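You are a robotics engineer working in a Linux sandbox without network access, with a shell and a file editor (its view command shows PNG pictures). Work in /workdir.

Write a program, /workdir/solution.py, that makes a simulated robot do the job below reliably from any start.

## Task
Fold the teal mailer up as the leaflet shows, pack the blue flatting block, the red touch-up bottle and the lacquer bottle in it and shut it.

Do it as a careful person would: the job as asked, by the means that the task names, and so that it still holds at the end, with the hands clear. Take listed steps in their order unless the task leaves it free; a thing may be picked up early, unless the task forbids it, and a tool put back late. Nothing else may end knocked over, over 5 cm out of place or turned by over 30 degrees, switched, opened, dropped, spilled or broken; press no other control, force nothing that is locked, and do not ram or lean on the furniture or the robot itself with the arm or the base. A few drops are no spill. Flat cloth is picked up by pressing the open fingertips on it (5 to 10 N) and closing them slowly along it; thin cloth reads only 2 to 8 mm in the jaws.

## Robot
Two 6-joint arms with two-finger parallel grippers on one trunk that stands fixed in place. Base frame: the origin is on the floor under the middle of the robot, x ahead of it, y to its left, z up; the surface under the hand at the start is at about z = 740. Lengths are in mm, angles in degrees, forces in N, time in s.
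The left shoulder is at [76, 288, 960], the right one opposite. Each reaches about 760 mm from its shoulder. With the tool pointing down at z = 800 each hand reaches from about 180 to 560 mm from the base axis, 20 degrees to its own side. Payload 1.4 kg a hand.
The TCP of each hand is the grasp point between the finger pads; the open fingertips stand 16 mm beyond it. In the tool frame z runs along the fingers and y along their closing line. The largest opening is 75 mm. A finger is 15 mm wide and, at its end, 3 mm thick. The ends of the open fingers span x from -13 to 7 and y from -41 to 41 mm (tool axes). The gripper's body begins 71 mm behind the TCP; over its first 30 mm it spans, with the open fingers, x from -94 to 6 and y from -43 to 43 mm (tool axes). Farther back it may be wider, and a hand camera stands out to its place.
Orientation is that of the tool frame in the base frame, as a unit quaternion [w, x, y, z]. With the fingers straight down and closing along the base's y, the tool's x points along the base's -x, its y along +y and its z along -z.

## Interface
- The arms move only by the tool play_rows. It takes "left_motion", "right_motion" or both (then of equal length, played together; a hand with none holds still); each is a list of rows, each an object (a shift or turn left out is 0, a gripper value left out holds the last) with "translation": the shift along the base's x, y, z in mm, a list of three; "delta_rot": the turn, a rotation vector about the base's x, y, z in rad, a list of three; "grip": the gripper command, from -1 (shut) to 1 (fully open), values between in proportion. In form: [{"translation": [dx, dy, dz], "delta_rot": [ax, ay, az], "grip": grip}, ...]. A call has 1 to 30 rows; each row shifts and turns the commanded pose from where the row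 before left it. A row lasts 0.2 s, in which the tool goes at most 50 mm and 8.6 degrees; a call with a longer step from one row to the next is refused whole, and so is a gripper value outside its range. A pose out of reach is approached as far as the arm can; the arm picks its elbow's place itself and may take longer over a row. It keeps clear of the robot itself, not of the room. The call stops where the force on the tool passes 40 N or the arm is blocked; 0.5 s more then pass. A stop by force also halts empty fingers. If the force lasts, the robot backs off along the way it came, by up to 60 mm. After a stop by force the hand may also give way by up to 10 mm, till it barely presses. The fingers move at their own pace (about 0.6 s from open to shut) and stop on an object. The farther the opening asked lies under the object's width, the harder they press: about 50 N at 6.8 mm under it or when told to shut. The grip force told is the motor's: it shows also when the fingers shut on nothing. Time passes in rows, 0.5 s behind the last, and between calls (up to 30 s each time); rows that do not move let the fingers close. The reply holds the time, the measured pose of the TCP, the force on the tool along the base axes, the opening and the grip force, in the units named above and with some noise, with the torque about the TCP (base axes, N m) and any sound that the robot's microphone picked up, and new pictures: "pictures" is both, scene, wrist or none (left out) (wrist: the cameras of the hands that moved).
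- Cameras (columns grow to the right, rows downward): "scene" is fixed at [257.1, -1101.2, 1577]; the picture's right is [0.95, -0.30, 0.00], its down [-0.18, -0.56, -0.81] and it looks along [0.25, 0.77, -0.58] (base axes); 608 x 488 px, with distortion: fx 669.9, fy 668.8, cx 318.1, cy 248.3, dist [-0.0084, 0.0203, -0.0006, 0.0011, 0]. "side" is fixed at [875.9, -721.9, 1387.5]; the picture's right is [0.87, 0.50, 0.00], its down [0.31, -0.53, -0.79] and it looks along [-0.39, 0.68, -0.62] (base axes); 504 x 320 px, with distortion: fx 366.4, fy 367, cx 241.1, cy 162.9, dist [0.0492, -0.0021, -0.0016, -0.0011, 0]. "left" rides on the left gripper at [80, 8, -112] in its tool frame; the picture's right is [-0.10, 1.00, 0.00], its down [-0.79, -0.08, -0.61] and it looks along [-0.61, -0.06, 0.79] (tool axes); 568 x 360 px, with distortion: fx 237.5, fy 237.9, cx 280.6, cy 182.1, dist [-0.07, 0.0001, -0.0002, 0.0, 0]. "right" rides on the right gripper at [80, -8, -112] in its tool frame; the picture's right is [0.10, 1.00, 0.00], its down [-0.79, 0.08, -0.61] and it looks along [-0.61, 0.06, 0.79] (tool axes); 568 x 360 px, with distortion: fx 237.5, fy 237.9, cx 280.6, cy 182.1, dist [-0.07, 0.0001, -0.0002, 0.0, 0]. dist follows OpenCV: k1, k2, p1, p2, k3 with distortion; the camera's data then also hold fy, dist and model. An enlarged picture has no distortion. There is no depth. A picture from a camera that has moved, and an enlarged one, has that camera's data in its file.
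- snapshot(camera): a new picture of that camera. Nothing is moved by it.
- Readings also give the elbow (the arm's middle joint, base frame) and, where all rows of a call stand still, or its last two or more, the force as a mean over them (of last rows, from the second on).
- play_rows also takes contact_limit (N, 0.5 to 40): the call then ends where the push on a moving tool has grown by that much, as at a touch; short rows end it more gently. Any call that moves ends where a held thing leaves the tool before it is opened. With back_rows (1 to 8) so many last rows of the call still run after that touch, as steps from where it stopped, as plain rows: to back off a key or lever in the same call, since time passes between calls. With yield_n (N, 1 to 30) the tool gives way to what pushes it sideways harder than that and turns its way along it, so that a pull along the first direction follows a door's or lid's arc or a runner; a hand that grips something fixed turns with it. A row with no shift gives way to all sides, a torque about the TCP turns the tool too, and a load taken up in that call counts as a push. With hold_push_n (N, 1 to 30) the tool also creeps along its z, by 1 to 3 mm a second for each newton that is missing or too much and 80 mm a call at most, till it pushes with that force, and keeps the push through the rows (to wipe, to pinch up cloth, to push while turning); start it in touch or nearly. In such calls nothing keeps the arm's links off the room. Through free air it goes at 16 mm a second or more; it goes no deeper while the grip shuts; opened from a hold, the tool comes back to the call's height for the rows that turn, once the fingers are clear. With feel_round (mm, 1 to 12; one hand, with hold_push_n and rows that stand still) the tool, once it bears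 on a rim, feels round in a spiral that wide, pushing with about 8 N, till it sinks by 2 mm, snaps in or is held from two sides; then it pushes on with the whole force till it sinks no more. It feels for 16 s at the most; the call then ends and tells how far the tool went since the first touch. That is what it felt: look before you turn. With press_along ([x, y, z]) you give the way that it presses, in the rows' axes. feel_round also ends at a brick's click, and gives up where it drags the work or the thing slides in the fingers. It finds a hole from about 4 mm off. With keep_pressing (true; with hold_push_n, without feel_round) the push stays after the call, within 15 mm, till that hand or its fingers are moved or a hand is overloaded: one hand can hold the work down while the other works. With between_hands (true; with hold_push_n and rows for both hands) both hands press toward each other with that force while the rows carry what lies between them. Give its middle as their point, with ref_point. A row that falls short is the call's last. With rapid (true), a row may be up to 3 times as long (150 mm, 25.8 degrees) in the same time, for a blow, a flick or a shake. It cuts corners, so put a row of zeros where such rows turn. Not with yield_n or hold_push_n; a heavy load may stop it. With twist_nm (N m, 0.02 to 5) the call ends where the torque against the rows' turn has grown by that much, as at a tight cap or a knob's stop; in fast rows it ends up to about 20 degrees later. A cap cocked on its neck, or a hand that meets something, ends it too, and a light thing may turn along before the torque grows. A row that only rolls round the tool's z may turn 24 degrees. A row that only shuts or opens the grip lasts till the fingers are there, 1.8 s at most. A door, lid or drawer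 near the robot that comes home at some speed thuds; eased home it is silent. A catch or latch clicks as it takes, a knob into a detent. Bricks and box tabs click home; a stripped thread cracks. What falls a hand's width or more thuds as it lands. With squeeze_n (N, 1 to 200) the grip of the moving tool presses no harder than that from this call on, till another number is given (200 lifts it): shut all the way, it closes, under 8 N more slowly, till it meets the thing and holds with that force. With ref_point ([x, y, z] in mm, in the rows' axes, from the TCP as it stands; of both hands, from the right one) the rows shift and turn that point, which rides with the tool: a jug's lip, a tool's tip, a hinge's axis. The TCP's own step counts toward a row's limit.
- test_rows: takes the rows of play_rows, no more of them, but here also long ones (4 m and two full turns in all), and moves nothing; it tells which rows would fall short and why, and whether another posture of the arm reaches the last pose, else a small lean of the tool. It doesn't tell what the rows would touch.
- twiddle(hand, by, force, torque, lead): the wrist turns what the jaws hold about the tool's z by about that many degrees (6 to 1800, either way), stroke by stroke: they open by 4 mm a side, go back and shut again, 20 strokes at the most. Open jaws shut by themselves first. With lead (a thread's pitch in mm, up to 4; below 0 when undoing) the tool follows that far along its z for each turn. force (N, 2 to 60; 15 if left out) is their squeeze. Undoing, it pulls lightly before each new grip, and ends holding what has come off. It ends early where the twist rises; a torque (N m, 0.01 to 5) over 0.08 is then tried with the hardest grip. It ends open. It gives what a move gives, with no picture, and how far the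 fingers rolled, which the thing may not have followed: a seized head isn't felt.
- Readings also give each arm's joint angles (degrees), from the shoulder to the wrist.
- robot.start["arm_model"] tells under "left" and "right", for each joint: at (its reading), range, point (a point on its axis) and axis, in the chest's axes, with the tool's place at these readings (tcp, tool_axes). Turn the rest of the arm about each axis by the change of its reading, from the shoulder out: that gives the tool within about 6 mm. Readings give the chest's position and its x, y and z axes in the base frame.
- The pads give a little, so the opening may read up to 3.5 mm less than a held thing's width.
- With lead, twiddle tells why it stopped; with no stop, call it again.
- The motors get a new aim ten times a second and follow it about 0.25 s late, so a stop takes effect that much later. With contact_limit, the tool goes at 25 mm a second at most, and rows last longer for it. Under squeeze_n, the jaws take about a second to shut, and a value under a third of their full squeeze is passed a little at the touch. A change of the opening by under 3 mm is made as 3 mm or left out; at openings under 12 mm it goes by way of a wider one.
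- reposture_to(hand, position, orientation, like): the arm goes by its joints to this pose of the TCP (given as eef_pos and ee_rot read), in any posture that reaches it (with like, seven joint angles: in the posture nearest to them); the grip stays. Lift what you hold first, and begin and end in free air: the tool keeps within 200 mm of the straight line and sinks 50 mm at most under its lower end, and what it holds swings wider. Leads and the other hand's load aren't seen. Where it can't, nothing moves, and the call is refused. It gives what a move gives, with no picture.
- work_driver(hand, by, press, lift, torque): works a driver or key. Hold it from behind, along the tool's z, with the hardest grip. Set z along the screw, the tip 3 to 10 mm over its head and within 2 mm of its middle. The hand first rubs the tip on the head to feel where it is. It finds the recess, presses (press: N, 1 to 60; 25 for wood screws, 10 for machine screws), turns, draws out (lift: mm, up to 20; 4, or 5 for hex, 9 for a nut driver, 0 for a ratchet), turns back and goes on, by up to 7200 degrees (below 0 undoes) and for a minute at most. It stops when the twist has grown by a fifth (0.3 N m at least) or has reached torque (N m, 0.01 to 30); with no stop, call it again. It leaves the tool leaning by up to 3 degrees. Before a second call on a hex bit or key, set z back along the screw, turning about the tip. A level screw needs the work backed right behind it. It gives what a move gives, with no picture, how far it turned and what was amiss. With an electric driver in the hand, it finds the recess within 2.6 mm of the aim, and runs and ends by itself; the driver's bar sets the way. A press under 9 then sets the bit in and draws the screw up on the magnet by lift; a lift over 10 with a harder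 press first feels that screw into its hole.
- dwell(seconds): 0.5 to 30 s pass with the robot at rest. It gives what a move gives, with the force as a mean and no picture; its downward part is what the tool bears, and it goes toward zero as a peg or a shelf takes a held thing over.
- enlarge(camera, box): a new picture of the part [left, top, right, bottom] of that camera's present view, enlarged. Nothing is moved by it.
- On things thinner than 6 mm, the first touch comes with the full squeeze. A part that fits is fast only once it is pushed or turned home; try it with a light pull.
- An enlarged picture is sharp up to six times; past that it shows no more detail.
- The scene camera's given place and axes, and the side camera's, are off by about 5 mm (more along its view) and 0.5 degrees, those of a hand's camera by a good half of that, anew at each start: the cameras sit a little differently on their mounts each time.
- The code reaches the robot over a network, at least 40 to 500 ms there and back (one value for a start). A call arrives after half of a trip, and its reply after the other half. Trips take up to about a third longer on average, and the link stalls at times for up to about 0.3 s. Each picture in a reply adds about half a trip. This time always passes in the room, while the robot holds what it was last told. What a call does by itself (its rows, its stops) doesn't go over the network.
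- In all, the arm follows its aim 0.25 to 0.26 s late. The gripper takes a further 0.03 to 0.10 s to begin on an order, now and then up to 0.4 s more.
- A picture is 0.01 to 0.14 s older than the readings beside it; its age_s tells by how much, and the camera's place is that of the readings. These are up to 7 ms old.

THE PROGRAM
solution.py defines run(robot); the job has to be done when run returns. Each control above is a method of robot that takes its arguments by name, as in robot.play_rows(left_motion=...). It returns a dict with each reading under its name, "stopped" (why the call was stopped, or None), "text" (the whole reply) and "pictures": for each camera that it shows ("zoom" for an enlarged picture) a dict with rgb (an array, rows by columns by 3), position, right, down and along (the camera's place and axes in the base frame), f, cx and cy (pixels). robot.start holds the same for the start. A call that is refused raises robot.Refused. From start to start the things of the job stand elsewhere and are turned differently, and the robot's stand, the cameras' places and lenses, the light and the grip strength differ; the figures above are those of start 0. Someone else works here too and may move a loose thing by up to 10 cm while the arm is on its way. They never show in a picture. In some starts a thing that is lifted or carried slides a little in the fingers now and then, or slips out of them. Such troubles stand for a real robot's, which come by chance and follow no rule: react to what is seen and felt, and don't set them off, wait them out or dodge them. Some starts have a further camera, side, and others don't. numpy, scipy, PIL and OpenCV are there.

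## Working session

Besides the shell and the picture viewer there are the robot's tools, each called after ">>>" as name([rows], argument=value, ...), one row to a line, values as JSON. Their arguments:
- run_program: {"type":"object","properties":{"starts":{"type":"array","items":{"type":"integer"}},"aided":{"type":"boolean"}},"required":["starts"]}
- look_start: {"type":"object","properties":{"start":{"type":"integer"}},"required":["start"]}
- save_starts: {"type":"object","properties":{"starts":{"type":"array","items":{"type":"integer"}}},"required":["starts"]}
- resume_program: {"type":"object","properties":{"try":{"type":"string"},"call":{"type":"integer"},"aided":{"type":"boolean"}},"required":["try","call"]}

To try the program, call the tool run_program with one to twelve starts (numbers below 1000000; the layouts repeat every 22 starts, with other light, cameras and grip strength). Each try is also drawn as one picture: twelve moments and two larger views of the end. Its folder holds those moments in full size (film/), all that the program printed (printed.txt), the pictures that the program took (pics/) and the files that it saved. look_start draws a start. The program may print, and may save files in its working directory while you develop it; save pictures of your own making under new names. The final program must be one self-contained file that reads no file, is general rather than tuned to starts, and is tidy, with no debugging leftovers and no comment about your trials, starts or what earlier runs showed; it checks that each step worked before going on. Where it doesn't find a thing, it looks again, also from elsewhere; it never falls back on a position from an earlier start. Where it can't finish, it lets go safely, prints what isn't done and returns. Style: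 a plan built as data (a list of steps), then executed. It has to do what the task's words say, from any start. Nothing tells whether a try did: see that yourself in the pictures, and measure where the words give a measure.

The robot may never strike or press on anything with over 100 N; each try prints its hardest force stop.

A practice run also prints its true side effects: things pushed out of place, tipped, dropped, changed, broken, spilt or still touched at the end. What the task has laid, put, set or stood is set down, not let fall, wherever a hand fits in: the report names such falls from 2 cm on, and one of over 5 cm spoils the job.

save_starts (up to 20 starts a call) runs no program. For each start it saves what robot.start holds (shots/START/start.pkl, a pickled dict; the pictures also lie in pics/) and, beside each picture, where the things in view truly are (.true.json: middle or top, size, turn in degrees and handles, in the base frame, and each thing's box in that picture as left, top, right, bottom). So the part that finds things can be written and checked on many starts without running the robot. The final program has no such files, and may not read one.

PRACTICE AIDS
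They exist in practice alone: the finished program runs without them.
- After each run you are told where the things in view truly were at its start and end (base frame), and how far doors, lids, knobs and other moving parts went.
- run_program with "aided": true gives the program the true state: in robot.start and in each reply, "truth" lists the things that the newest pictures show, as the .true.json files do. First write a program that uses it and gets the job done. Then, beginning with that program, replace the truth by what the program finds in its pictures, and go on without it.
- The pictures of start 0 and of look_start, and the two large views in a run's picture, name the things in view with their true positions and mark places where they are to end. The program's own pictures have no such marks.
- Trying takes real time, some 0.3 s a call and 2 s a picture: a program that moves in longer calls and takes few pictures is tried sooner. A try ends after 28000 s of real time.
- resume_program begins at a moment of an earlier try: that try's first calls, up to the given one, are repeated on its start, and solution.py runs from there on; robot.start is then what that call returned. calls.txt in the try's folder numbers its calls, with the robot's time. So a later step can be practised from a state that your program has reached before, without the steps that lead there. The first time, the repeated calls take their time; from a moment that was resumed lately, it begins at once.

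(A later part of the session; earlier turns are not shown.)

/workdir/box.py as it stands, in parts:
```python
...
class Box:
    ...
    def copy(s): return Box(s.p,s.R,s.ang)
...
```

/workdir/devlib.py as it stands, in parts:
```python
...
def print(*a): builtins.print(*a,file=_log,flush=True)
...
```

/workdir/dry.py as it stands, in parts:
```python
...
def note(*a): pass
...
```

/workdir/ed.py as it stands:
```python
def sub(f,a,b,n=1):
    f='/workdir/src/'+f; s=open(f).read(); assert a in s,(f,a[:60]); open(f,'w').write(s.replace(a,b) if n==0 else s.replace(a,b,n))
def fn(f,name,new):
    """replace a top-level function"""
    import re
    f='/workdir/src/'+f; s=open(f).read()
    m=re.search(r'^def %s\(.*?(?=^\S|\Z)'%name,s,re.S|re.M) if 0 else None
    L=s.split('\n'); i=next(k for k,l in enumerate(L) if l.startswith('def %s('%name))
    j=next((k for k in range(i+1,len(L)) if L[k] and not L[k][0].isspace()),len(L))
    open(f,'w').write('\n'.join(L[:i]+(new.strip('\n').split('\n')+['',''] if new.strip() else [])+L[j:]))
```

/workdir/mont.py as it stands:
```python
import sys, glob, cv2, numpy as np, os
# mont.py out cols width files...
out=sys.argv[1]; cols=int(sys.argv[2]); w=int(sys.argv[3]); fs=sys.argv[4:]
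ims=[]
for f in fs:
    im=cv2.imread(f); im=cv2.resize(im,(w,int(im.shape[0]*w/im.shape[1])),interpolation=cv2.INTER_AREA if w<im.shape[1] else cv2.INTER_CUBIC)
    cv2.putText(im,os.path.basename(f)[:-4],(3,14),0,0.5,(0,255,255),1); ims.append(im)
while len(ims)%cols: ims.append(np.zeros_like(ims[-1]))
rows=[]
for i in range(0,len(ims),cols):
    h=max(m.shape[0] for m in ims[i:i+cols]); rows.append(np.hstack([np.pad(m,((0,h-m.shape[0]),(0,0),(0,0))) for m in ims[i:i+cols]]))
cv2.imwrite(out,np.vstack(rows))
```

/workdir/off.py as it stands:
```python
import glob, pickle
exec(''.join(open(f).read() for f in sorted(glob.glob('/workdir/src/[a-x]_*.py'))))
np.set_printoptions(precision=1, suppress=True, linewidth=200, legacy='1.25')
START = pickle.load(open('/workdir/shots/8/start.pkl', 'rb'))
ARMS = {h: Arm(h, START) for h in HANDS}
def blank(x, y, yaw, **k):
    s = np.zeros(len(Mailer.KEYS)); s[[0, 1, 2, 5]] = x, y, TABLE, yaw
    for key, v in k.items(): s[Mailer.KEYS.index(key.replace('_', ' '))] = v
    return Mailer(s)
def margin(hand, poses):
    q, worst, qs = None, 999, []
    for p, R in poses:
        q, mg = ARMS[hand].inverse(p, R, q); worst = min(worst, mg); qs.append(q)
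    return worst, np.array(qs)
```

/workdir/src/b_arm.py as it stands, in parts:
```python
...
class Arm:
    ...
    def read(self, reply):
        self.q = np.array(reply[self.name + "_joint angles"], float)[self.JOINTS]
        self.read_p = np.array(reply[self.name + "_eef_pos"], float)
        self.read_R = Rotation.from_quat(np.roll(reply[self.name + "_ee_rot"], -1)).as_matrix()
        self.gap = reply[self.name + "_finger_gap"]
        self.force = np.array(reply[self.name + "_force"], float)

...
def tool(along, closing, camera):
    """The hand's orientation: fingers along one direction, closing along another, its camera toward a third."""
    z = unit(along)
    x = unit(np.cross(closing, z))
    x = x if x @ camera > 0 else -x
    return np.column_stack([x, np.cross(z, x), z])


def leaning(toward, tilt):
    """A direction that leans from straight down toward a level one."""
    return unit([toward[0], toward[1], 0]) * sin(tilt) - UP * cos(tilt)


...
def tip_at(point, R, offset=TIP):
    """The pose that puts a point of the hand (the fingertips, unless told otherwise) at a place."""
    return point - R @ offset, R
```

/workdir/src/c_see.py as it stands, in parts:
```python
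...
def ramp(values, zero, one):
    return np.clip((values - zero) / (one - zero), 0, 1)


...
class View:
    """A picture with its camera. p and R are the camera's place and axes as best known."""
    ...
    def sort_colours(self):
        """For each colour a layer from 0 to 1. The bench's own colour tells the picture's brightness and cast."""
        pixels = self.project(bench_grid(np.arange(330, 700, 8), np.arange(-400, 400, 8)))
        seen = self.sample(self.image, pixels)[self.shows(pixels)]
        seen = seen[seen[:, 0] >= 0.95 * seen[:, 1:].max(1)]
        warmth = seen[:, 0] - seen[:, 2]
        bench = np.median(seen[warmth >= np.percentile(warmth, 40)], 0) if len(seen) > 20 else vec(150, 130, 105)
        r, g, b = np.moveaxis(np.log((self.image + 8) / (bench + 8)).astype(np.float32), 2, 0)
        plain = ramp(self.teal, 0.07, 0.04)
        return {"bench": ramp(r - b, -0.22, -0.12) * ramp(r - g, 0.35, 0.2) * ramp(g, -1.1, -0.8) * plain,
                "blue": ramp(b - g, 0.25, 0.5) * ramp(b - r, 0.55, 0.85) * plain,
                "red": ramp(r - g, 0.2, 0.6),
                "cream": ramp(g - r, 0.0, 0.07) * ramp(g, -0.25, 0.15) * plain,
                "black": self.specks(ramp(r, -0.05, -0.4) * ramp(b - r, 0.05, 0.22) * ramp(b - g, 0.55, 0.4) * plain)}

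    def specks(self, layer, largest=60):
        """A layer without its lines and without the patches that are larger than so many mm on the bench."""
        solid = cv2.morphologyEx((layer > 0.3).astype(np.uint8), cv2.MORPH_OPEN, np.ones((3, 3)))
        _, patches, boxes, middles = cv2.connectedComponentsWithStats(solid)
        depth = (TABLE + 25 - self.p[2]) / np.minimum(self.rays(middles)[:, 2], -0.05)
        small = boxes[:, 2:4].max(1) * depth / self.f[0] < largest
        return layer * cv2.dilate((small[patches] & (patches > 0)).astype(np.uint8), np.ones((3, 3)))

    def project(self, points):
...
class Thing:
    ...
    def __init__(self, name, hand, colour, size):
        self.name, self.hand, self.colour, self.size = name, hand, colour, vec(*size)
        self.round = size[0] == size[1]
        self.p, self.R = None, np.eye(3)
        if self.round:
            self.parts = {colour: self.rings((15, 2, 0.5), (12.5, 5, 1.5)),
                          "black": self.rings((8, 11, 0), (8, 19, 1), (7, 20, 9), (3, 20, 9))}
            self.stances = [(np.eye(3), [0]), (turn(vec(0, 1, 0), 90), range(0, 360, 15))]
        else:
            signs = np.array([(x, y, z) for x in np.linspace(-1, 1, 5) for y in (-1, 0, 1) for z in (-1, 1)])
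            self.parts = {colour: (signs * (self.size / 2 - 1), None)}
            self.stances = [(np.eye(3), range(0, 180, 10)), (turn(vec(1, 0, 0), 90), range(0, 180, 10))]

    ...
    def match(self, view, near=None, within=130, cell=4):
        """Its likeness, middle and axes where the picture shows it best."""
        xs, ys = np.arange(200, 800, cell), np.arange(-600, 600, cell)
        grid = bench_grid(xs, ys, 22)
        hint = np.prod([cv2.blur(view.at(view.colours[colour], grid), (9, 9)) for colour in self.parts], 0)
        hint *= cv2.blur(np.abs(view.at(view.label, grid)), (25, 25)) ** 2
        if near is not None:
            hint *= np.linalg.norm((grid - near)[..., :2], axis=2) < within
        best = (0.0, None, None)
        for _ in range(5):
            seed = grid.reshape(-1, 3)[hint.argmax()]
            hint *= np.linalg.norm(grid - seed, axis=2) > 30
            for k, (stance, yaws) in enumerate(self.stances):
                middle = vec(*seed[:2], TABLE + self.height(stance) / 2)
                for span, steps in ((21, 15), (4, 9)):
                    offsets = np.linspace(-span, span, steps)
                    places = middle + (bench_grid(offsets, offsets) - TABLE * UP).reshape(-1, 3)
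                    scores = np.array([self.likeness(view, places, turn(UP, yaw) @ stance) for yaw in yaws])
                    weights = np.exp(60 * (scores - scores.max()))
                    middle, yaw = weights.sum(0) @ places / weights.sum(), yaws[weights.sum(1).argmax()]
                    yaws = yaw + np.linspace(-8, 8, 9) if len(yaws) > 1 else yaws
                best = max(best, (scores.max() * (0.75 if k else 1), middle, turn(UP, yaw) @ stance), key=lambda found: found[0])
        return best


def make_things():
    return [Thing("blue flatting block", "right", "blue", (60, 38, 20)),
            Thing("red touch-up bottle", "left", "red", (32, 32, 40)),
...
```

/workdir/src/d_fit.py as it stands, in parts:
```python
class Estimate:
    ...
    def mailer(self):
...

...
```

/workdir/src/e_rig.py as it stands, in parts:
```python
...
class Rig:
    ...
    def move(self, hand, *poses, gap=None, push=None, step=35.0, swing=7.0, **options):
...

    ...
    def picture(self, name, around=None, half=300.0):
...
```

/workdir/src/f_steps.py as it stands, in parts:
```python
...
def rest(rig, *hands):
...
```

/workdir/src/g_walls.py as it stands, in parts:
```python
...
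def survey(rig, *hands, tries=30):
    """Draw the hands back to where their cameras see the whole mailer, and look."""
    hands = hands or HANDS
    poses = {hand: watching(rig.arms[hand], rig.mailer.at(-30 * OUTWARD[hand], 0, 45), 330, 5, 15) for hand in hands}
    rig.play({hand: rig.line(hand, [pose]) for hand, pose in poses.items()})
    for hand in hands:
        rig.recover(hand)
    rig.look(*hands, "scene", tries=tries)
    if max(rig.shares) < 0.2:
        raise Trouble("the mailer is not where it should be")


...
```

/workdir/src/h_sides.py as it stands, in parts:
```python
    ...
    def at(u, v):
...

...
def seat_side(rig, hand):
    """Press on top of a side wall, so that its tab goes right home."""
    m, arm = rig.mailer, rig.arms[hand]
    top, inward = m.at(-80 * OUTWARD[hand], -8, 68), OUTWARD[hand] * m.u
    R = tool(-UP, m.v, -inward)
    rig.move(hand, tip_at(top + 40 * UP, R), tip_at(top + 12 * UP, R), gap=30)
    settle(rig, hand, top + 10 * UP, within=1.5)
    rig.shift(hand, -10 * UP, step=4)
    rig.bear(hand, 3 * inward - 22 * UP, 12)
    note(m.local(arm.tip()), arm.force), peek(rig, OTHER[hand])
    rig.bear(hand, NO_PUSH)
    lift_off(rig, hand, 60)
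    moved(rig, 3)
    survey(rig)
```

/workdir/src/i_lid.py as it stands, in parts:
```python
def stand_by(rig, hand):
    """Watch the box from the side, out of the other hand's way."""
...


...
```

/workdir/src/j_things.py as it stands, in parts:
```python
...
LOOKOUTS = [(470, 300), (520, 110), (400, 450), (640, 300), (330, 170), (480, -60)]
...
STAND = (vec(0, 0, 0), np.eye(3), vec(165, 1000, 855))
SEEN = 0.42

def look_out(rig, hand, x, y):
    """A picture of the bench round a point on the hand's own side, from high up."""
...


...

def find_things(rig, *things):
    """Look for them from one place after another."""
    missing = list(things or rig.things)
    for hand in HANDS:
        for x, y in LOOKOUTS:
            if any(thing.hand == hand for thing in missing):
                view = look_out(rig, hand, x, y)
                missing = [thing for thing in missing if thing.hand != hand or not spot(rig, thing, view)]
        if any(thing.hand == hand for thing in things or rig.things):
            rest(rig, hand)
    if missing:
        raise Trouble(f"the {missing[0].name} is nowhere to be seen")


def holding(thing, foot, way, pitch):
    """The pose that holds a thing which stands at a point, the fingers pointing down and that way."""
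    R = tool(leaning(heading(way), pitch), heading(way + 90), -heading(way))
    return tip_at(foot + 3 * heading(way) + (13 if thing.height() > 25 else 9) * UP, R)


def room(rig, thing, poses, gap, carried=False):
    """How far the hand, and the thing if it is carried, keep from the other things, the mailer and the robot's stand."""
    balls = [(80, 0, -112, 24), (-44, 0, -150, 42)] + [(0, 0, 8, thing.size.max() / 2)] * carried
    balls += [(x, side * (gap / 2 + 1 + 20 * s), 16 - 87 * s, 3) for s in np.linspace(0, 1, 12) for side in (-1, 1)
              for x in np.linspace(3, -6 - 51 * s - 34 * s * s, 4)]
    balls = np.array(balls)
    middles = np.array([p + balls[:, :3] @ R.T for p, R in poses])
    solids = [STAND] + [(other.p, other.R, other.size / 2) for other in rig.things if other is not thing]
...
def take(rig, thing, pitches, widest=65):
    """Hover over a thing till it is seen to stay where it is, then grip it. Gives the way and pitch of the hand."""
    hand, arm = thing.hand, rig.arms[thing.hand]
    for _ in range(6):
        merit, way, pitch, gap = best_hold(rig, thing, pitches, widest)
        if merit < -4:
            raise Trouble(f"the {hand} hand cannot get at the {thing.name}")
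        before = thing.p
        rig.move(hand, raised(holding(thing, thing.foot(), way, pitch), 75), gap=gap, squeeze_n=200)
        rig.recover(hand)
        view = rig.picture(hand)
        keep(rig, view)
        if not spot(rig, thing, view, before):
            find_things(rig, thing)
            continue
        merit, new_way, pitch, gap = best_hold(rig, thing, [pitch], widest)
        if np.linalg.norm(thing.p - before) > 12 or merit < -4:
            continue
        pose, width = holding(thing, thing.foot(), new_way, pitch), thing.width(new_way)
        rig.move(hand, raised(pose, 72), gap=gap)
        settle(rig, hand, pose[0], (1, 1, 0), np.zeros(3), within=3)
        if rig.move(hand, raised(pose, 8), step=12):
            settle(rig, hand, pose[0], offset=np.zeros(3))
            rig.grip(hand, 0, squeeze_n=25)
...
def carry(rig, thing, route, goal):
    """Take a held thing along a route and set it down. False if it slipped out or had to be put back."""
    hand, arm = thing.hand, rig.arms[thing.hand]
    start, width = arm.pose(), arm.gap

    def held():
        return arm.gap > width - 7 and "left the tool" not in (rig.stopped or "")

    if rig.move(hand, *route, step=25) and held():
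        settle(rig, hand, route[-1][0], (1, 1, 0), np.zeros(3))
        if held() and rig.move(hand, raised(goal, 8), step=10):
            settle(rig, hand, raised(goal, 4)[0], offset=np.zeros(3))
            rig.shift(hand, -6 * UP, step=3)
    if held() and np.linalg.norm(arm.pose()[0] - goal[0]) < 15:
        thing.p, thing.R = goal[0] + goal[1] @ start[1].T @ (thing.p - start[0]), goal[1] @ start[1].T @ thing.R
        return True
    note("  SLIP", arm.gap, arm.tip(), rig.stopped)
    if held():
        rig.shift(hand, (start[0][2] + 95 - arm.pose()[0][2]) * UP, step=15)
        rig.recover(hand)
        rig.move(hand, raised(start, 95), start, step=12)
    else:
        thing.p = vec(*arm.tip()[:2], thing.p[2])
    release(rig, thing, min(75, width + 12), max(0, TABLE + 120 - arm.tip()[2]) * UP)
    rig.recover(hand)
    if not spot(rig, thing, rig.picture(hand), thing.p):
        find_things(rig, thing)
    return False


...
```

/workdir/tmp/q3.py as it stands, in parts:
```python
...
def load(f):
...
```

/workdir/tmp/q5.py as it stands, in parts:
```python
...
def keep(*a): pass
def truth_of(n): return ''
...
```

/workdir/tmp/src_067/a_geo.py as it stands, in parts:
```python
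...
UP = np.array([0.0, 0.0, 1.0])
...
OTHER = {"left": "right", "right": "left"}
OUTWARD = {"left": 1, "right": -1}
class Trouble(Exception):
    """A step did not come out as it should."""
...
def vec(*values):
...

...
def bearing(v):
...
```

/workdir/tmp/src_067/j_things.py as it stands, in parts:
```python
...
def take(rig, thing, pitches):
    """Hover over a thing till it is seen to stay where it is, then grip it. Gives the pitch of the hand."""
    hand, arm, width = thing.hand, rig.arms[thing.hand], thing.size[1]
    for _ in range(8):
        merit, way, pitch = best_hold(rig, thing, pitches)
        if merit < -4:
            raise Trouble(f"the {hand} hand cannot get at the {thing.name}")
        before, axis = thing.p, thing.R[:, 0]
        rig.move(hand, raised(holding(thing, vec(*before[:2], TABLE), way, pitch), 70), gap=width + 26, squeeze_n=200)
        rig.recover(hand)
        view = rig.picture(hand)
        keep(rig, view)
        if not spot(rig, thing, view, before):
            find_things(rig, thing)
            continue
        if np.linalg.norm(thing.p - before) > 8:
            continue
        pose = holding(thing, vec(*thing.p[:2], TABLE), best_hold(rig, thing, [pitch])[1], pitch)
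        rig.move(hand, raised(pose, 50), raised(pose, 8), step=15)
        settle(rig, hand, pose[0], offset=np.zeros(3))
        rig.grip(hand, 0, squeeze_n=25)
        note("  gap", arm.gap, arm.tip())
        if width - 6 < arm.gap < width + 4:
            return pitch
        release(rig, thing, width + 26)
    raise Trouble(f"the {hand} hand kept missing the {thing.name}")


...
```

```bash
cd /workdir && python - <<'EOF'
exec(open('/workdir/ed.py').read())
sub('g_walls.py','rig.mailer.at(-30 * OUTWARD[hand], 0, 45), 330, 5, 15)','rig.mailer.at(-45 * OUTWARD[hand], 0, 45), 330, 5, 15)')
sub('h_sides.py','''m.at(-80 * OUTWARD[hand], -8, 68), OUTWARD[hand] * m.u
    R = tool(-UP, m.v, -inward)
    rig.move(hand, tip_at(top + 40 * UP, R), tip_at(top + 12 * UP, R), gap=30)''','''m.at(-80 * OUTWARD[hand], -3, 68), OUTWARD[hand] * m.u
    R = tool(leaning(m.v, 11), m.v, -inward)
    stand_by(rig, OTHER[hand])
    rig.move(hand, tip_at(top + 40 * UP, R), tip_at(top + 12 * UP, R), gap=0)''')
EOF
ls runs/068_start3/i*.pkl | tr '\n' ' '; python mont.py m.jpg 2 568 runs/068_start3/v441_left.jpg runs/068_start3/v443_left.jpg runs/068_start3/v445_left.jpg runs/068_start3/v447_left.jpg
```

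```text
runs/068_start3/i048.pkl runs/068_start3/i063.pkl runs/068_start3/i399.pkl runs/068_start3/i420.pkl runs/068_start3/i422.pkl runs/068_start3/i424.pkl runs/068_start3/i442.pkl runs/068_start3/i444.pkl runs/068_start3/i446.pkl runs/068_start3/i448.pkl runs/068_start3/i450.pkl runs/068_start3/i452.pkl runs/068_start3/i467.pkl runs/068_start3/i469.pkl runs/068_start3/i471.pkl runs/068_start3/i473.pkl runs/068_start3/i475.pkl runs/068_start3/i477.pkl runs/068_start3/i492.pkl runs/068_start3/i494.pkl runs/068_start3/i496.pkl runs/068_start3/i498.pkl runs/068_start3/i500.pkl runs/068_start3/i502.pkl [ WARN:0@0.009] global loadsave.cpp:275 findDecoder imread_('runs/068_start3/v441_left.jpg'): can't open/read file: check file path/integrity
Traceback (most recent call last):
  File "/workdir/mont.py", line 6, in <module>
    im=cv2.imread(f); im=cv2.resize(im,(w,int(im.shape[0]*w/im.shape[1])),interpolation=cv2.INTER_AREA if w<im.shape[1] else cv2.INTER_CUBIC)
                                              ^^^^^^^^
AttributeError: 'NoneType' object has no attribute 'shape'
```

View /workdir/m.jpg

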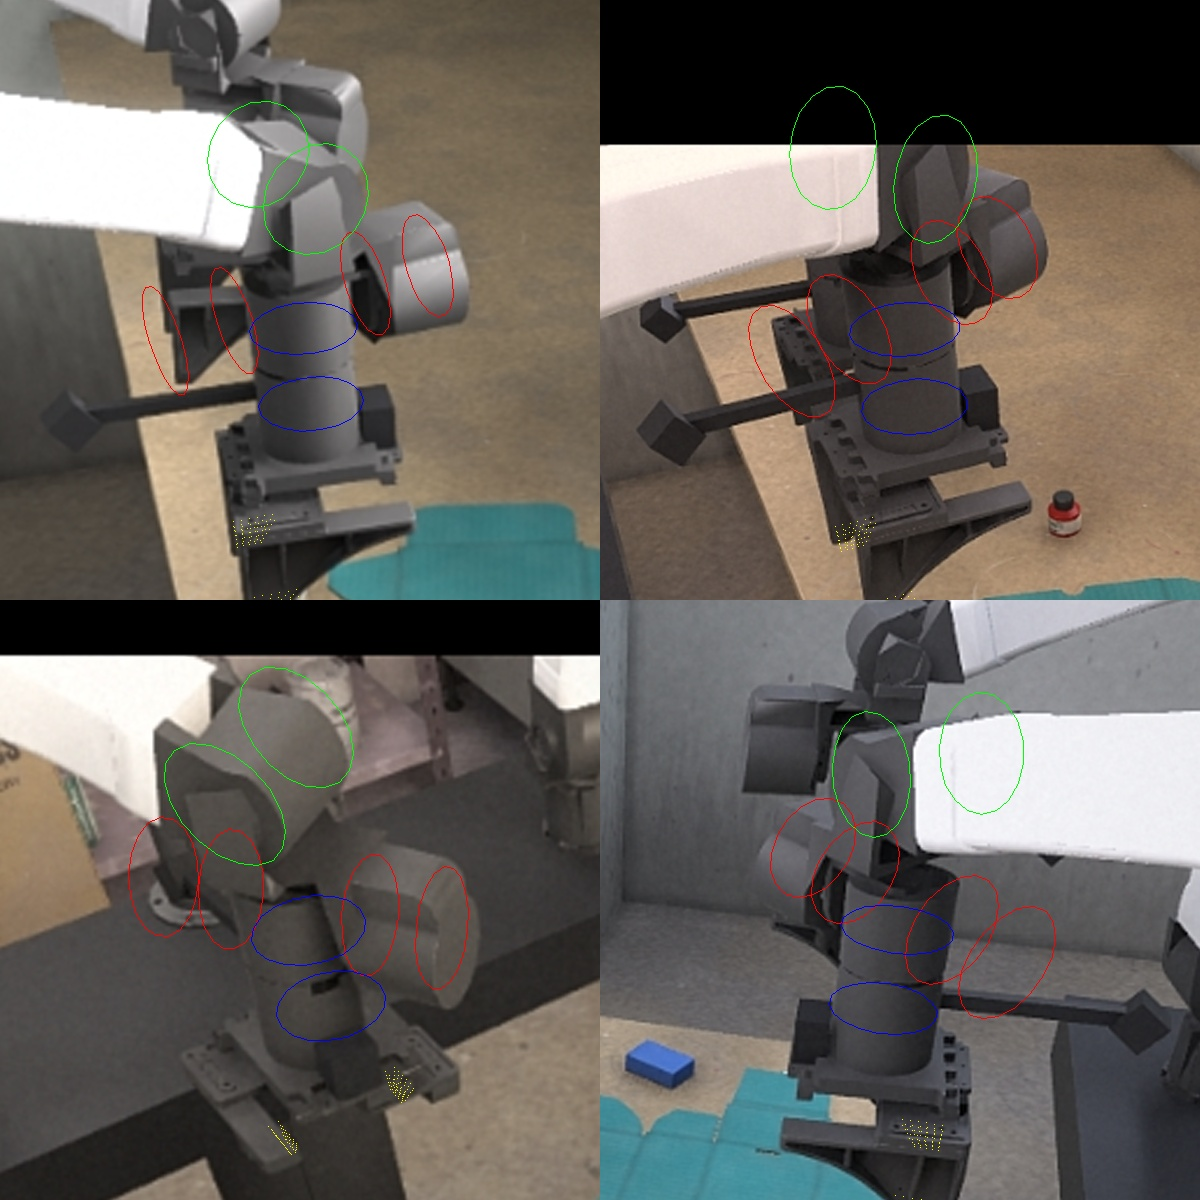

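```bash
cd /workdir && python mont.py m.jpg 2 568 runs/068_start3/v442_left.jpg runs/068_start3/v444_left.jpg runs/068_start3/v446_left.jpg runs/068_start3/v420_left.jpg; grep -A8 "== step 14" runs/068_start3/log.txt | cut -c1-150
```

```text
== step 14 pack the red touch-up bottle call 417
-- pack [red] 417
spot red left 0.44 [376.5 427.9 756. ] 79.0 False T[362, 437, 760] y96.0 t0
spot red left 0.80 [364.1 440.9 760. ] 0.00 True T[362, 437, 760] y96.0 t0
spot red left 0.45 [357.8 438.7 760. ] 0.00 True T[362, 437, 760] y96.0 t0
gap 31.0 [359.3 439.4 752.8] 25.0 39 13.6
! moved 429 red tou [362.0 438.0 760.0] [445.0 23.0 828.0] 2
! moved 430 red tou [445.0 23.0 828.0] [447.0 23.0 771.0] 1
! moved 431 red tou [447.0 23.0 771.0] [447.0 24.0 764.0] 1
```

View /workdir/m.jpg

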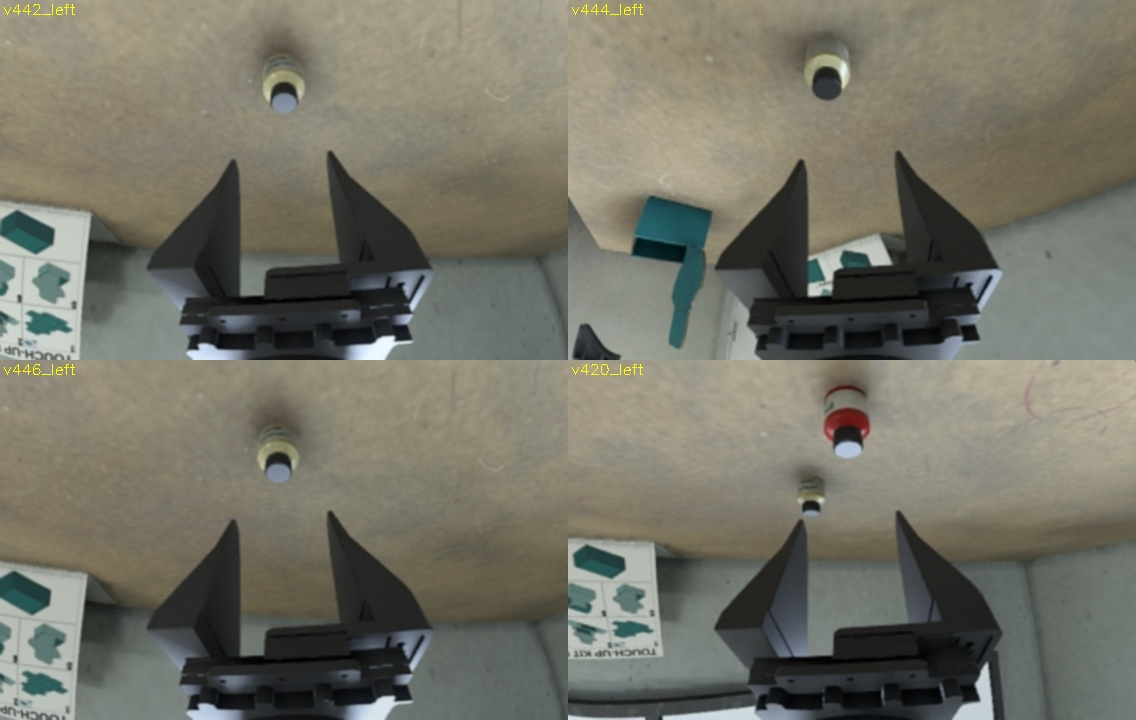

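```bash
cd /workdir && cat > tmp/p2.py <<'EOF'
exec(open('/workdir/off.py').read())
import sys
rows=[]
for f in sorted(glob.glob('runs/06[3-9]*/i*.pkl')+glob.glob('runs/0[7-9]*/i*.pkl')) if len(sys.argv)<2 else sys.argv[1:]:
    d=pickle.load(open(f,'rb')); R=d['R']
    v=View('left',dict(rgb=d['image'],position=d['p'],right=R[:,0],down=R[:,1],along=R[:,2],f=d['f'][0],fy=d['f'][1],cx=d['c'][0],cy=d['c'][1],dist=d['dist']))
    for t in make_things():
        tr=d['truth'].get(t.name)
        if not tr or np.linalg.norm(v.project(vec(*tr['centre']))-(280,110))>110 or tr['centre'][2]>770: continue
        s,p,Rr=t.match(v,vec(*tr['centre']))
        rows.append((t.colour,round(s,2),bool(Rr is not None and Rr[2,2]>.9)==(tr['tilt']<30),round(np.linalg.norm(p-tr['centre'])) if p is not None else 999,f[5:]))
for c in ('blue','red','cream'):
    r=sorted(x[1:] for x in rows if x[0]==c); print(c,len(r),'median',r[len(r)//2][0],'low',r[:3],'wrong',[x for x in r if not x[1]][:6],sum(not x[1] for x in r))
EOF
python tmp/p2.py; cat tmp/p1.py; python tmp/p1.py | tail -12 > tmp/p1.before
python - <<'EOF'
exec(open('/workdir/ed.py').read())
sub('c_see.py','''        plain = ramp(self.teal, 0.07, 0.04)
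''','''        plain = ramp(self.teal, 0.07, 0.04)
        black = self.specks(ramp(r, -0.05, -0.4) * ramp(b - r, 0.05, 0.22) * ramp(b - g, 0.55, 0.4) * plain)
        glint = ramp(b - r, 0.15, 0.3) * plain * cv2.dilate(black, np.ones((15, 15)))
''')
sub('c_see.py','''"black": self.specks(ramp(r, -0.05, -0.4) * ramp(b - r, 0.05, 0.22) * ramp(b - g, 0.55, 0.4) * plain)}''','''"black": np.maximum(black, 0.8 * glint)}''')
EOF
python tmp/p2.py;  python tmp/p1.py | tail -12 > tmp/p1.after; cat tmp/p1.before tmp/p1.after | cut -c1-200
```

```text
blue 33 median 0.77 low [(0.42, True, 20, '068_start14/i080.pkl'), (0.47, True, 37, '066_start17/i509.pkl'), (0.5, True, 44, '066_start17/i511.pkl')] wrong [] 0
red 30 median 0.83 low [(0.16, False, 102, '068_start14/i078.pkl'), (0.29, False, 78, '064_start0/i060.pkl'), (0.31, False, 47, '066_start17/i521.pkl')] wrong [(0.16, False, 102, '068_start14/i078.pkl'), (0.29, False, 78, '064_start0/i060.pkl'), (0.31, False, 47, '066_start17/i521.pkl'), (0.32, False, 10, '066_start17/i511.pkl')] 4
cream 56 median 0.69 low [(0.0, False, 999, '068_start14/i078.pkl'), (0.26, False, 30, '068_start14/i046.pkl'), (0.27, False, 25, '066_start14/i048.pkl')] wrong [(0.0, False, 999, '068_start14/i078.pkl'), (0.26, False, 30, '068_start14/i046.pkl'), (0.27, False, 25, '066_start14/i048.pkl'), (0.31, False, 25, '065_start14/i048.pkl'), (0.49, False, 27, '068_start3/i450.pkl'), (0.5, False, 21, '068_start3/i442.pkl')] 15
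exec(open('/workdir/off.py').read())
import json,time,sys
def truths(i):
    T={};per={}
    for f in glob.glob(f'/workdir/shots/{i}/pics/*.true.json'):
        d=json.load(open(f)); d=d if isinstance(d,list) else d.get('things',d)
        per[f.split('000_')[1].split('.')[0]]={t['name'] for t in d}
        for t in d: T[t['name']]=t
    return T,per
for i in list(range(22))+[40,41,44,63,85]:
    S=pickle.load(open(f'/workdir/shots/{i}/start.pkl','rb')); T,per=truths(i); t0=time.time()
    V={c:View(c,S['pictures'][c]) for c in ('scene','left','right')}
    m,sh=match_blank(V.values()); t=T['teal mailer']
    out=f"{i:2d} blank {sh:.2f} d{np.linalg.norm(m.p[:2]-t['centre'][:2]):3.0f} y{wrap(m['yaw']-t['yaw']):4.0f} |"
    for th in make_things():
        for c in ('scene',th.hand):
            sc,p,R=th.match(V[c]); d=np.linalg.norm(p[:2]-T[th.name]['centre'][:2]) if p is not None else -1
            out+=f" {th.colour[0]}{c[0]}{'+' if th.name in per[c] else '-'}{sc:.2f}/{d:3.0f}{'' if p is None or R[2,2]>.9 else 'L'}"
    print(out,'%.1fs'%(time.time()-t0))
blue 33 median 0.77 low [(0.42, True, 20, '068_start14/i080.pkl'), (0.47, True, 37, '066_start17/i509.pkl'), (0.5, True, 44, '066_start17/i511.pkl')] wrong [] 0
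red 30 median 0.83 low [(0.16, False, 102, '068_start14/i078.pkl'), (0.29, False, 78, '064_start0/i060.pkl'), (0.31, False, 46, '066_start17/i521.pkl')] wrong [(0.16, False, 102, '068_start14/i078.pkl'), (0.29, False, 78, '064_start0/i060.pkl'), (0.31, False, 46, '066_start17/i521.pkl'), (0.32, False, 10, '066_start17/i511.pkl')] 4
cream 56 median 0.71 low [(0.07, False, 139, '068_start14/i078.pkl'), (0.27, False, 25, '066_start14/i048.pkl'), (0.27, False, 31, '068_start14/i046.pkl')] wrong [(0.07, False, 139, '068_start14/i078.pkl'), (0.27, False, 25, '066_start14/i048.pkl'), (0.27, False, 31, '068_start14/i046.pkl'), (0.31, False, 25, '065_start14/i048.pkl')] 4
15 blank 0.87 d  9 y   2 | bs+0.76/  3 br+0.75/ 23 rs+0.80/  4 rl+0.73/ 36 cs+0.33/279L cl+0.43/ 35 2.3s
16 blank 0.87 d  9 y   3 | bs+0.71/ 37 br+0.75/ 13 rs+0.64/ 17 rl+0.52/ 25 cs+0.63/ 13 cl+0.77/  7 2.2s
17 blank 0.89 d 13 y   0 | bs+0.76/ 16 br+0.67/ 11 rs+0.29/ 14L rl+0.77/  7 cs+0.46/497L cl+0.65/ 14 2.1s
18 blank 0.92 d  4 y   1 | bs+0.74/  8 br+0.76/  8 rs+0.31/ 10L rl+0.66/ 23 cs+0.50/389L cl+0.65/ 18 2.0s
19 blank 0.88 d 12 y   2 | bs+0.73/ 12 br+0.00/ -1 rs+0.00/ -1 rl+0.79/ 18 cs+0.59/ 14 cl+0.79/ 14 1.8s
20 blank 0.91 d 13 y   2 | bs+0.76/ 10 br+0.71/ 16 rs+0.59/  7 rl+0.63/ 15 cs+0.69/  8 cl+0.68/ 24 1.9s
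21 blank 0.96 d 20 y  -1 | bs+0.68/ 25 br+0.74/  5 rs+0.54/ 21 rl+0.67/ 13 cs+0.53/ 21 cl+0.59/ 11 2.0s
40 blank 0.89 d  6 y   1 | bs+0.78/  8 br+0.75/  9 rs+0.30/  6L rl+0.72/ 27 cs+0.67/  6 cl+0.70/ 22 2.1s
41 blank 0.88 d  4 y  -2 | bs+0.73/  1 br+0.36/ 11 rs+0.56/  3 rl+0.81/ 17 cs+0.35/  6L cl+0.49/613 2.1s
44 blank 0.95 d 16 y   3 | bs+0.74/ 15 br+0.69/ 15 rs+0.72/ 13 rl+0.00/ -1 cs+0.34/264L cl+0.75/ 29 2.1s
63 blank 0.83 d 13 y  -2 | bs+0.68/  7 br+0.00/ -1 rs+0.47/  7 rl+0.70/ 19 cs+0.54/  8 cl+0.77/ 15 2.1s
85 blank 0.83 d 11 y  -2 | bs+0.00/115 br+0.37/ 16 rs+0.66/  9 rl+0.77/ 13 cs+0.67/  9 cl+0.28/627 2.1s
15 blank 0.87 d  9 y   2 | bs+0.76/  3 br+0.75/ 23 rs+0.80/  4 rl+0.73/ 36 cs+0.42/257L cl+0.43/ 35 2.1s
16 blank 0.87 d  9 y   3 | bs+0.71/ 37 br+0.75/ 13 rs+0.64/ 17 rl+0.52/ 25 cs+0.63/ 13 cl+0.77/  7 2.2s
17 blank 0.89 d 13 y   0 | bs+0.76/ 16 br+0.67/ 11 rs+0.29/ 14L rl+0.77/  7 cs+0.61/392L cl+0.65/ 14 2.0s
18 blank 0.92 d  4 y   1 | bs+0.74/  8 br+0.76/  8 rs+0.31/ 10L rl+0.66/ 23 cs+0.66/377L cl+0.65/ 18 1.8s
19 blank 0.88 d 12 y   2 | bs+0.73/ 12 br+0.00/ -1 rs+0.00/ -1 rl+0.79/ 18 cs+0.68/629L cl+0.79/ 14 2.0s
20 blank 0.91 d 13 y   2 | bs+0.76/ 10 br+0.71/ 16 rs+0.59/  7 rl+0.63/ 15 cs+0.69/  8 cl+0.68/ 24 2.1s
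21 blank 0.96 d 20 y  -1 | bs+0.68/ 25 br+0.74/  5 rs+0.54/ 21 rl+0.67/ 13 cs+0.53/ 21 cl+0.59/ 11 2.0s
40 blank 0.89 d  6 y   1 | bs+0.78/  8 br+0.75/  9 rs+0.30/  6L rl+0.72/ 27 cs+0.67/  6 cl+0.70/ 22 2.0s
41 blank 0.88 d  4 y  -2 | bs+0.73/  1 br+0.36/ 11 rs+0.56/  3 rl+0.81/ 17 cs+0.35/  6L cl+0.65/613 2.0s
44 blank 0.95 d 16 y   3 | bs+0.74/ 15 br+0.69/ 15 rs+0.72/ 13 rl+0.00/ -1 cs+0.35/265L cl+0.75/ 29 1.9s
63 blank 0.83 d 13 y  -2 | bs+0.68/  7 br+0.00/ -1 rs+0.47/  7 rl+0.70/ 19 cs+0.54/  8 cl+0.77/ 15 2.0s
85 blank 0.83 d 11 y  -2 | bs+0.00/115 br+0.37/ 16 rs+0.66/  9 rl+0.77/ 13 cs+0.67/  9 cl+0.41/630L 2.1s
```

```bash
cd /workdir && cat > tmp/p3.py <<'EOF'
exec(open('/workdir/off.py').read())
import sys
ims=[]
for a in sys.argv[1:]:
    i,c=a.split(':'); S=pickle.load(open(f'/workdir/shots/{i}/start.pkl','rb')); v=View(c,S['pictures'][c]); t=make_things()[2]; s,p,R=t.match(v); print(s,p)
    im=cv2.resize(S['pictures'][c]['rgb'][...,::-1],(568,360)).copy(); x,y=(v.project(p)*(568,360)/v.size).astype(int); cv2.circle(im,(x,y),14,(0,0,255),1); ims.append(im)
cv2.imwrite('m.jpg',np.hstack(ims))
EOF
python tmp/p3.py 41:left 85:left 18:scene
```

```text
0.6519526783129199 [ 575.  -302.6  760. ]
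0.4143209895685467 [ 581.7 -317.6  756. ]
0.6571056748606291 [ 689.3 -152.7  756. ]
```

View /workdir/m.jpg

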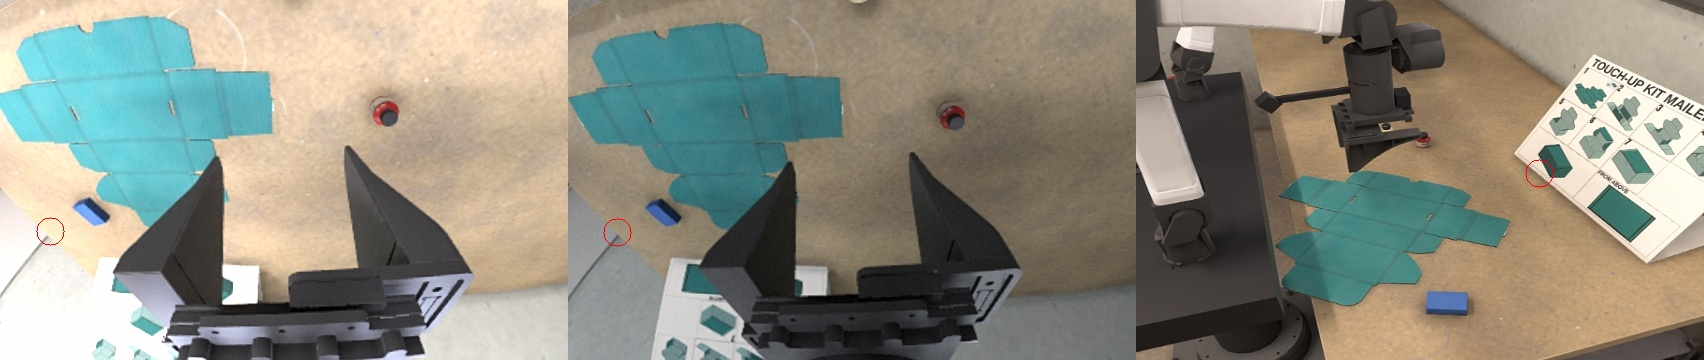

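```bash
cd /workdir && python mont.py m.jpg 3 568 runs/068_start14/pics/049_right.png runs/068_start14/v076_right.jpg runs/068_start14/v078_right.jpg runs/068_start14/v080_right.jpg runs/066_start17/v509_left.jpg runs/066_start17/v511_left.jpg
```

```text
(no output)
```

View /workdir/m.jpg

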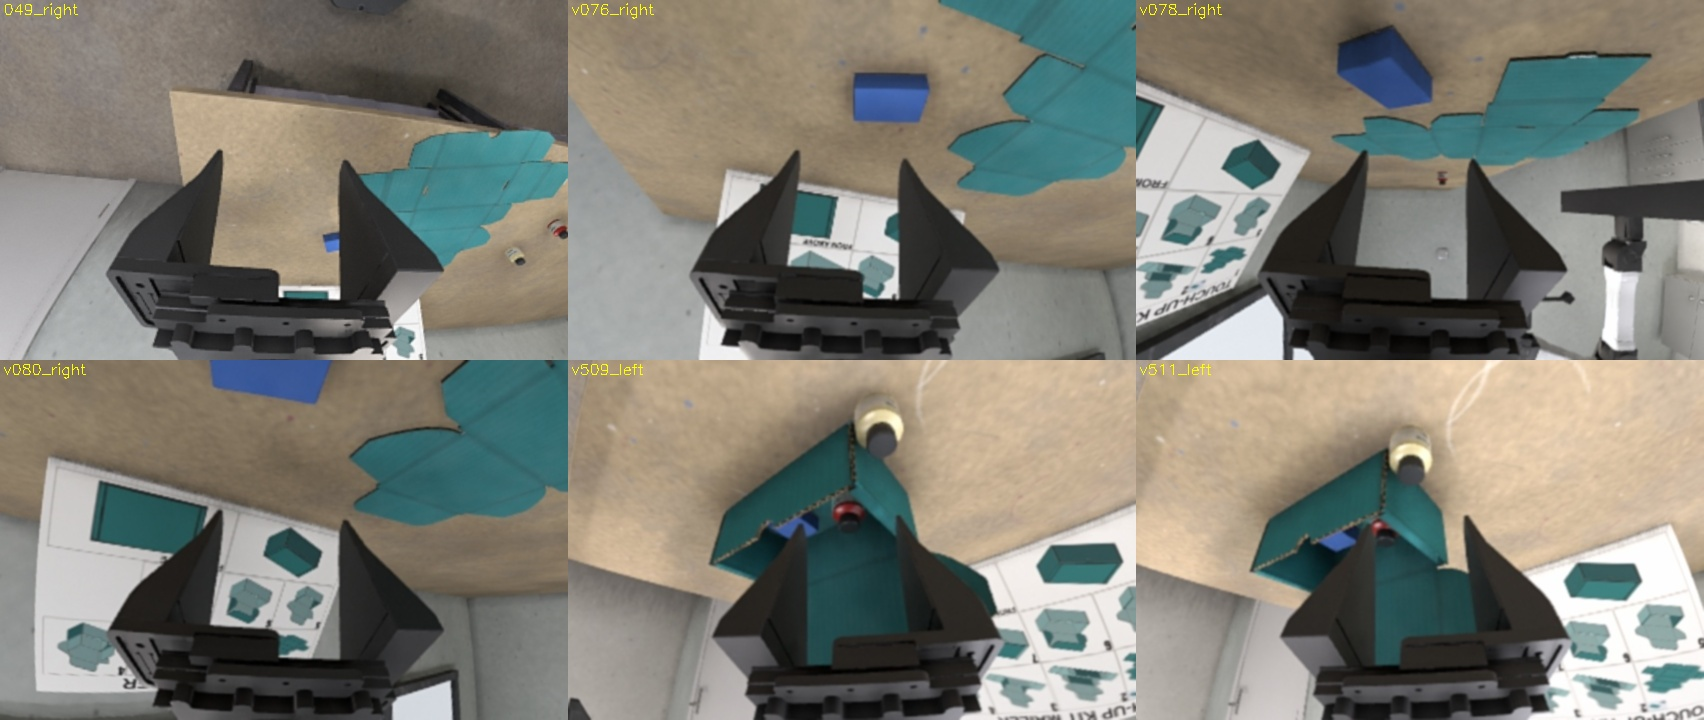

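```bash
cd /workdir && python - <<'EOF'
exec(open('/workdir/ed.py').read())
sub('c_see.py','"cream": ramp(g - r, 0.0, 0.07) * ramp(g, -0.25, 0.15) * plain','"cream": ramp(g - r, 0.0, 0.07) * ramp(g, -0.25, 0.15) * ramp(b - g, 0.3, 0.18) * plain')
sub('c_see.py','''        if near is not None:
            hint *= np.linalg.norm((grid - near)[..., :2], axis=2) < within
''','''        hint *= np.linalg.norm(grid - view.p, axis=2) < 2.3 * view.f[0]
        if near is not None:
            hint *= np.linalg.norm((grid - near)[..., :2], axis=2) < within
        for place in self.not_at:
            hint *= np.linalg.norm((grid - place)[..., :2], axis=2) > 45
''')
sub('c_see.py','''        self.p, self.R = None, np.eye(3)
''','''        self.p, self.R, self.not_at = None, np.eye(3), []
''')
fn('j_things.py','spot','''
def spot(thing, view, near=None, better_than=SEEN):
    """Note where a picture shows a thing, if it does so well enough. Gives the likeness."""
    likeness, p, R = thing.match(view, near)
    note("  spot", thing.colour, view.name, likeness, p, R is not None and bearing(R[:, 0]), R is not None and R[2, 2] > 0.9, truth_of(thing.name))
    if likeness > better_than:
        thing.p, thing.R = p, R
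    return likeness
''')
fn('j_things.py','find_things','''
def find_things(rig, *things):
    """Look for them from one place after another, till each has been seen clearly."""
    best = dict.fromkeys(things or rig.things, SEEN)
    for hand in {thing.hand: None for thing in best}:
        for x, y in LOOKOUTS:
            unclear = [thing for thing in best if thing.hand == hand and best[thing] < CLEARLY_SEEN]
            if unclear:
                view = look_out(rig, hand, x, y)
                best.update({thing: max(best[thing], spot(thing, view, better_than=best[thing])) for thing in unclear})
        rest(rig, hand)
    for thing, likeness in best.items():
        thing.not_at = []
        if likeness == SEEN:
            raise Trouble(f"the {thing.name} is nowhere to be seen")


def look_again(rig, thing):
    """Find a thing near its last known place, below the hand. False if it had to be searched for."""
    view = rig.picture(thing.hand)
    keep(rig, view)
    if spot(thing, view, thing.p) > SEEN:
        return True
    thing.not_at = [thing.p] * bool(thing.doubtful)
    find_things(rig, thing)
    return False
''')
s=open('/workdir/src/j_things.py').read()
s=s.replace('SEEN = 0.42','SEEN, CLEARLY_SEEN = 0.42, 0.6')
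s=s.replace('''        view = rig.picture(hand)
        keep(rig, view)
        if not spot(rig, thing, view, before):
            find_things(rig, thing)
            continue
''','''        if not look_again(rig, thing):
            continue
''').replace('for _ in range(6):\n        merit','for _ in range(8):\n        merit')
s=s.replace('''    if not spot(rig, thing, rig.picture(hand), thing.p):
        find_things(rig, thing)
    return False''','''    look_again(rig, thing)
    return False''').replace('''        if not spot(rig, thing, rig.picture(hand), thing.p):
            find_things(rig, thing)''','''        look_again(rig, thing)''')
# a place is ruled out only for the one search that follows
s=s.replace('''    thing.not_at = [thing.p] * bool(thing.doubtful)
    find_things(rig, thing)
    return False''','''    missed = thing.p
    find_things(rig, thing)
    thing.not_at = [missed]
    return False''').replace('''        thing.not_at = []
        if likeness == SEEN''','''        if likeness == SEEN''')
open('/workdir/src/j_things.py','w').write(s)
EOF
grep -n "spot(" src/*.py
```

```text
src/j_things.py:20:def spot(thing, view, near=None, better_than=SEEN):
src/j_things.py:37:                best.update({thing: max(best[thing], spot(thing, view, better_than=best[thing])) for thing in unclear})
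src/j_things.py:48:    if spot(thing, view, thing.p) > SEEN:
```

```bash
cd /workdir && python - <<'EOF'
exec(open('/workdir/ed.py').read())
sub('c_see.py','''        for place in self.not_at:
            hint *= np.linalg.norm((grid - place)[..., :2], axis=2) > 45
''','''        else:
            for place in self.missed_at:
                hint *= 1 - 0.9 * (np.linalg.norm((grid - place)[..., :2], axis=2) < 45)
''')
sub('c_see.py','self.p, self.R, self.not_at = None, np.eye(3), []','self.p, self.R, self.missed_at = None, np.eye(3), []')
# simpler: a place where a close look did not bear it out counts for less
sub('c_see.py','''        else:
            for place in self.missed_at:
                hint *= 1 - 0.9 * (np.linalg.norm((grid - place)[..., :2], axis=2) < 45)
''','')
sub('c_see.py','''                best = max(best, (scores.max() * (0.75 if k else 1), middle,''','''                misses = sum(np.linalg.norm(middle - place) < 45 for place in self.missed_at if near is None)
                best = max(best, (scores.max() * (0.75 if k else 1) * 0.8 ** misses, middle,''')
fn('j_things.py','look_again','''
def look_again(rig, thing):
    """Find a thing near its last known place, below the hand. False if it had to be searched for."""
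    view = rig.picture(thing.hand)
    keep(rig, view)
    if spot(thing, view, thing.p) > SEEN:
        thing.missed_at = []
        return True
    thing.missed_at.append(thing.p)
    find_things(rig, thing)
    return False
''')
EOF
python tmp/p2.py | cut -c1-200;  python tmp/p1.py | sed -E 's/ .s[+-][0-9.]+\/ *-?[0-9]+L?//g; s/blank//' | paste - - 
```

```text
blue 33 median 0.77 low [(0.42, True, 20, '068_start14/i080.pkl'), (0.47, True, 37, '066_start17/i509.pkl'), (0.5, True, 44, '066_start17/i511.pkl')] wrong [] 0
red 30 median 0.83 low [(0.0, False, 999, '068_start14/i078.pkl'), (0.29, False, 78, '064_start0/i060.pkl'), (0.31, False, 46, '066_start17/i521.pkl')] wrong [(0.0, False, 999, '068_start14/i078.pkl')
cream 56 median 0.7 low [(0.0, False, 999, '068_start14/i078.pkl'), (0.27, False, 25, '066_start14/i048.pkl'), (0.27, False, 31, '068_start14/i046.pkl')] wrong [(0.0, False, 999, '068_start14/i078.pkl
 0  0.91 d  6 y  -1 | br+0.49/ 34 rl+0.00/ -1 cl+0.51/ 28 1.7s	 1  0.96 d 15 y   1 | br+0.66/ 28 rl+0.68/  2 cl+0.33/384L 1.7s
 2  0.92 d 13 y   0 | br+0.76/ 20 rl+0.72/ 10 cl+0.63/ 11 1.7s	 3  0.85 d 18 y  -3 | br+0.74/  8 rl+0.68/ 16 cl+0.93/  3 1.7s
 4  0.91 d 12 y   0 | br+0.77/ 18 rl+0.71/  8 cl+0.61/ 11 1.8s	 5  0.88 d  2 y   0 | br+0.78/ 23 rl+0.52/ 28 cl+0.44/196L 1.9s
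 6  0.96 d 11 y  -1 | br+0.75/ 14 rl+0.00/ -1 cl+0.62/  9 2.0s	 7  0.90 d  9 y   2 | br+0.00/ -1 rl+0.27/ 33L cl+0.30/486L 2.2s
 8  0.87 d  3 y  -2 | br+0.76/ 14 rl+0.74/  4 cl+0.36/557 2.3s	 9  0.81 d 24 y   1 | br+0.71/ 13 rl+0.00/ -1 cl+0.15/290L 2.2s
10  0.93 d  6 y   1 | br+0.76/  7 rl+0.72/  4 cl+0.26/448 2.3s	11  0.93 d  9 y   0 | br+0.24/ 36 rl+0.20/ 18L cl+0.70/ 15 2.1s
12  0.86 d 14 y  -2 | br+0.78/ 28 rl+0.68/ 29 cl+0.47/ 18 2.3s	13  0.84 d 10 y   2 | br+0.73/ 24 rl+0.74/ 25 cl+0.68/ 21 2.3s
14  0.85 d 15 y   3 | br+0.78/ 20 rl+0.00/ -1 cl+0.51/ 24 2.2s	15  0.87 d  9 y   2 | br+0.75/ 21 rl+0.73/ 36 cl+0.43/ 35 2.3s
16  0.87 d  9 y   3 | br+0.75/ 13 rl+0.52/ 25 cl+0.77/  7 2.1s	17  0.89 d 13 y   0 | br+0.67/ 11 rl+0.77/  7 cl+0.65/ 14 2.2s
18  0.92 d  4 y   1 | br+0.76/  8 rl+0.66/ 23 cl+0.65/ 18 2.1s	19  0.88 d 12 y   2 | br+0.00/ -1 rl+0.79/ 18 cl+0.79/ 14 2.1s
20  0.91 d 13 y   2 | br+0.71/ 16 rl+0.63/ 15 cl+0.68/ 24 2.1s	21  0.96 d 20 y  -1 | br+0.74/  5 rl+0.67/ 13 cl+0.59/ 11 2.1s
40  0.89 d  6 y   1 | br+0.75/  9 rl+0.72/ 27 cl+0.70/ 22 2.1s	41  0.88 d  4 y  -2 | br+0.36/ 11 rl+0.81/ 17 cl+0.30/428 2.1s
44  0.95 d 16 y   3 | br+0.69/ 15 rl+0.00/ -1 cl+0.75/ 29 2.2s	63  0.83 d 13 y  -2 | br+0.00/ -1 rl+0.70/ 19 cl+0.77/ 15 2.1s
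85  0.83 d 11 y  -2 | br+0.37/ 16 rl+0.77/ 13 cl+0.28/425 2.1s	
```

```bash
cd /workdir && sed -n 441,463p runs/068_start9/calls.txt | tr '\n' ';'; python mont.py m.jpg 3 568 runs/068_start9/v456_left.jpg runs/068_start9/v456_right.jpg runs/068_start9/v456_scene.jpg runs/068_start9/film/1[01]*.png runs/068_start9/v476_scene.jpg; ls runs/068_start9/film
```

```text
441 760.4 s play_rows;442 761.5 s play_rows;443 762.7 s play_rows;444 764.2 s play_rows;445 765.4 s play_rows;446 769.2 s play_rows;447 770.3 s play_rows;448 771.5 s play_rows;449 773.1 s play_rows;450 774.2 s play_rows;451 776.0 s play_rows;452 776.8 s reposture_to;453 779.0 s play_rows;454 779.0 s snapshot;455 779.1 s snapshot;456 779.2 s enlarge;457 787.8 s play_rows;458 789.8 s play_rows;459 790.9 s play_rows;460 792.1 s play_rows;461 793.1 s play_rows;462 796.2 s play_rows;463 797.4 s play_rows;00_0s.png
01_34s.png
02_57s.png
03_93s.png
04_131s.png
05_171s.png
06_239s.png
07_302s.png
08_471s.png
09_663s.png
10_741s.png
11_847s.png
```

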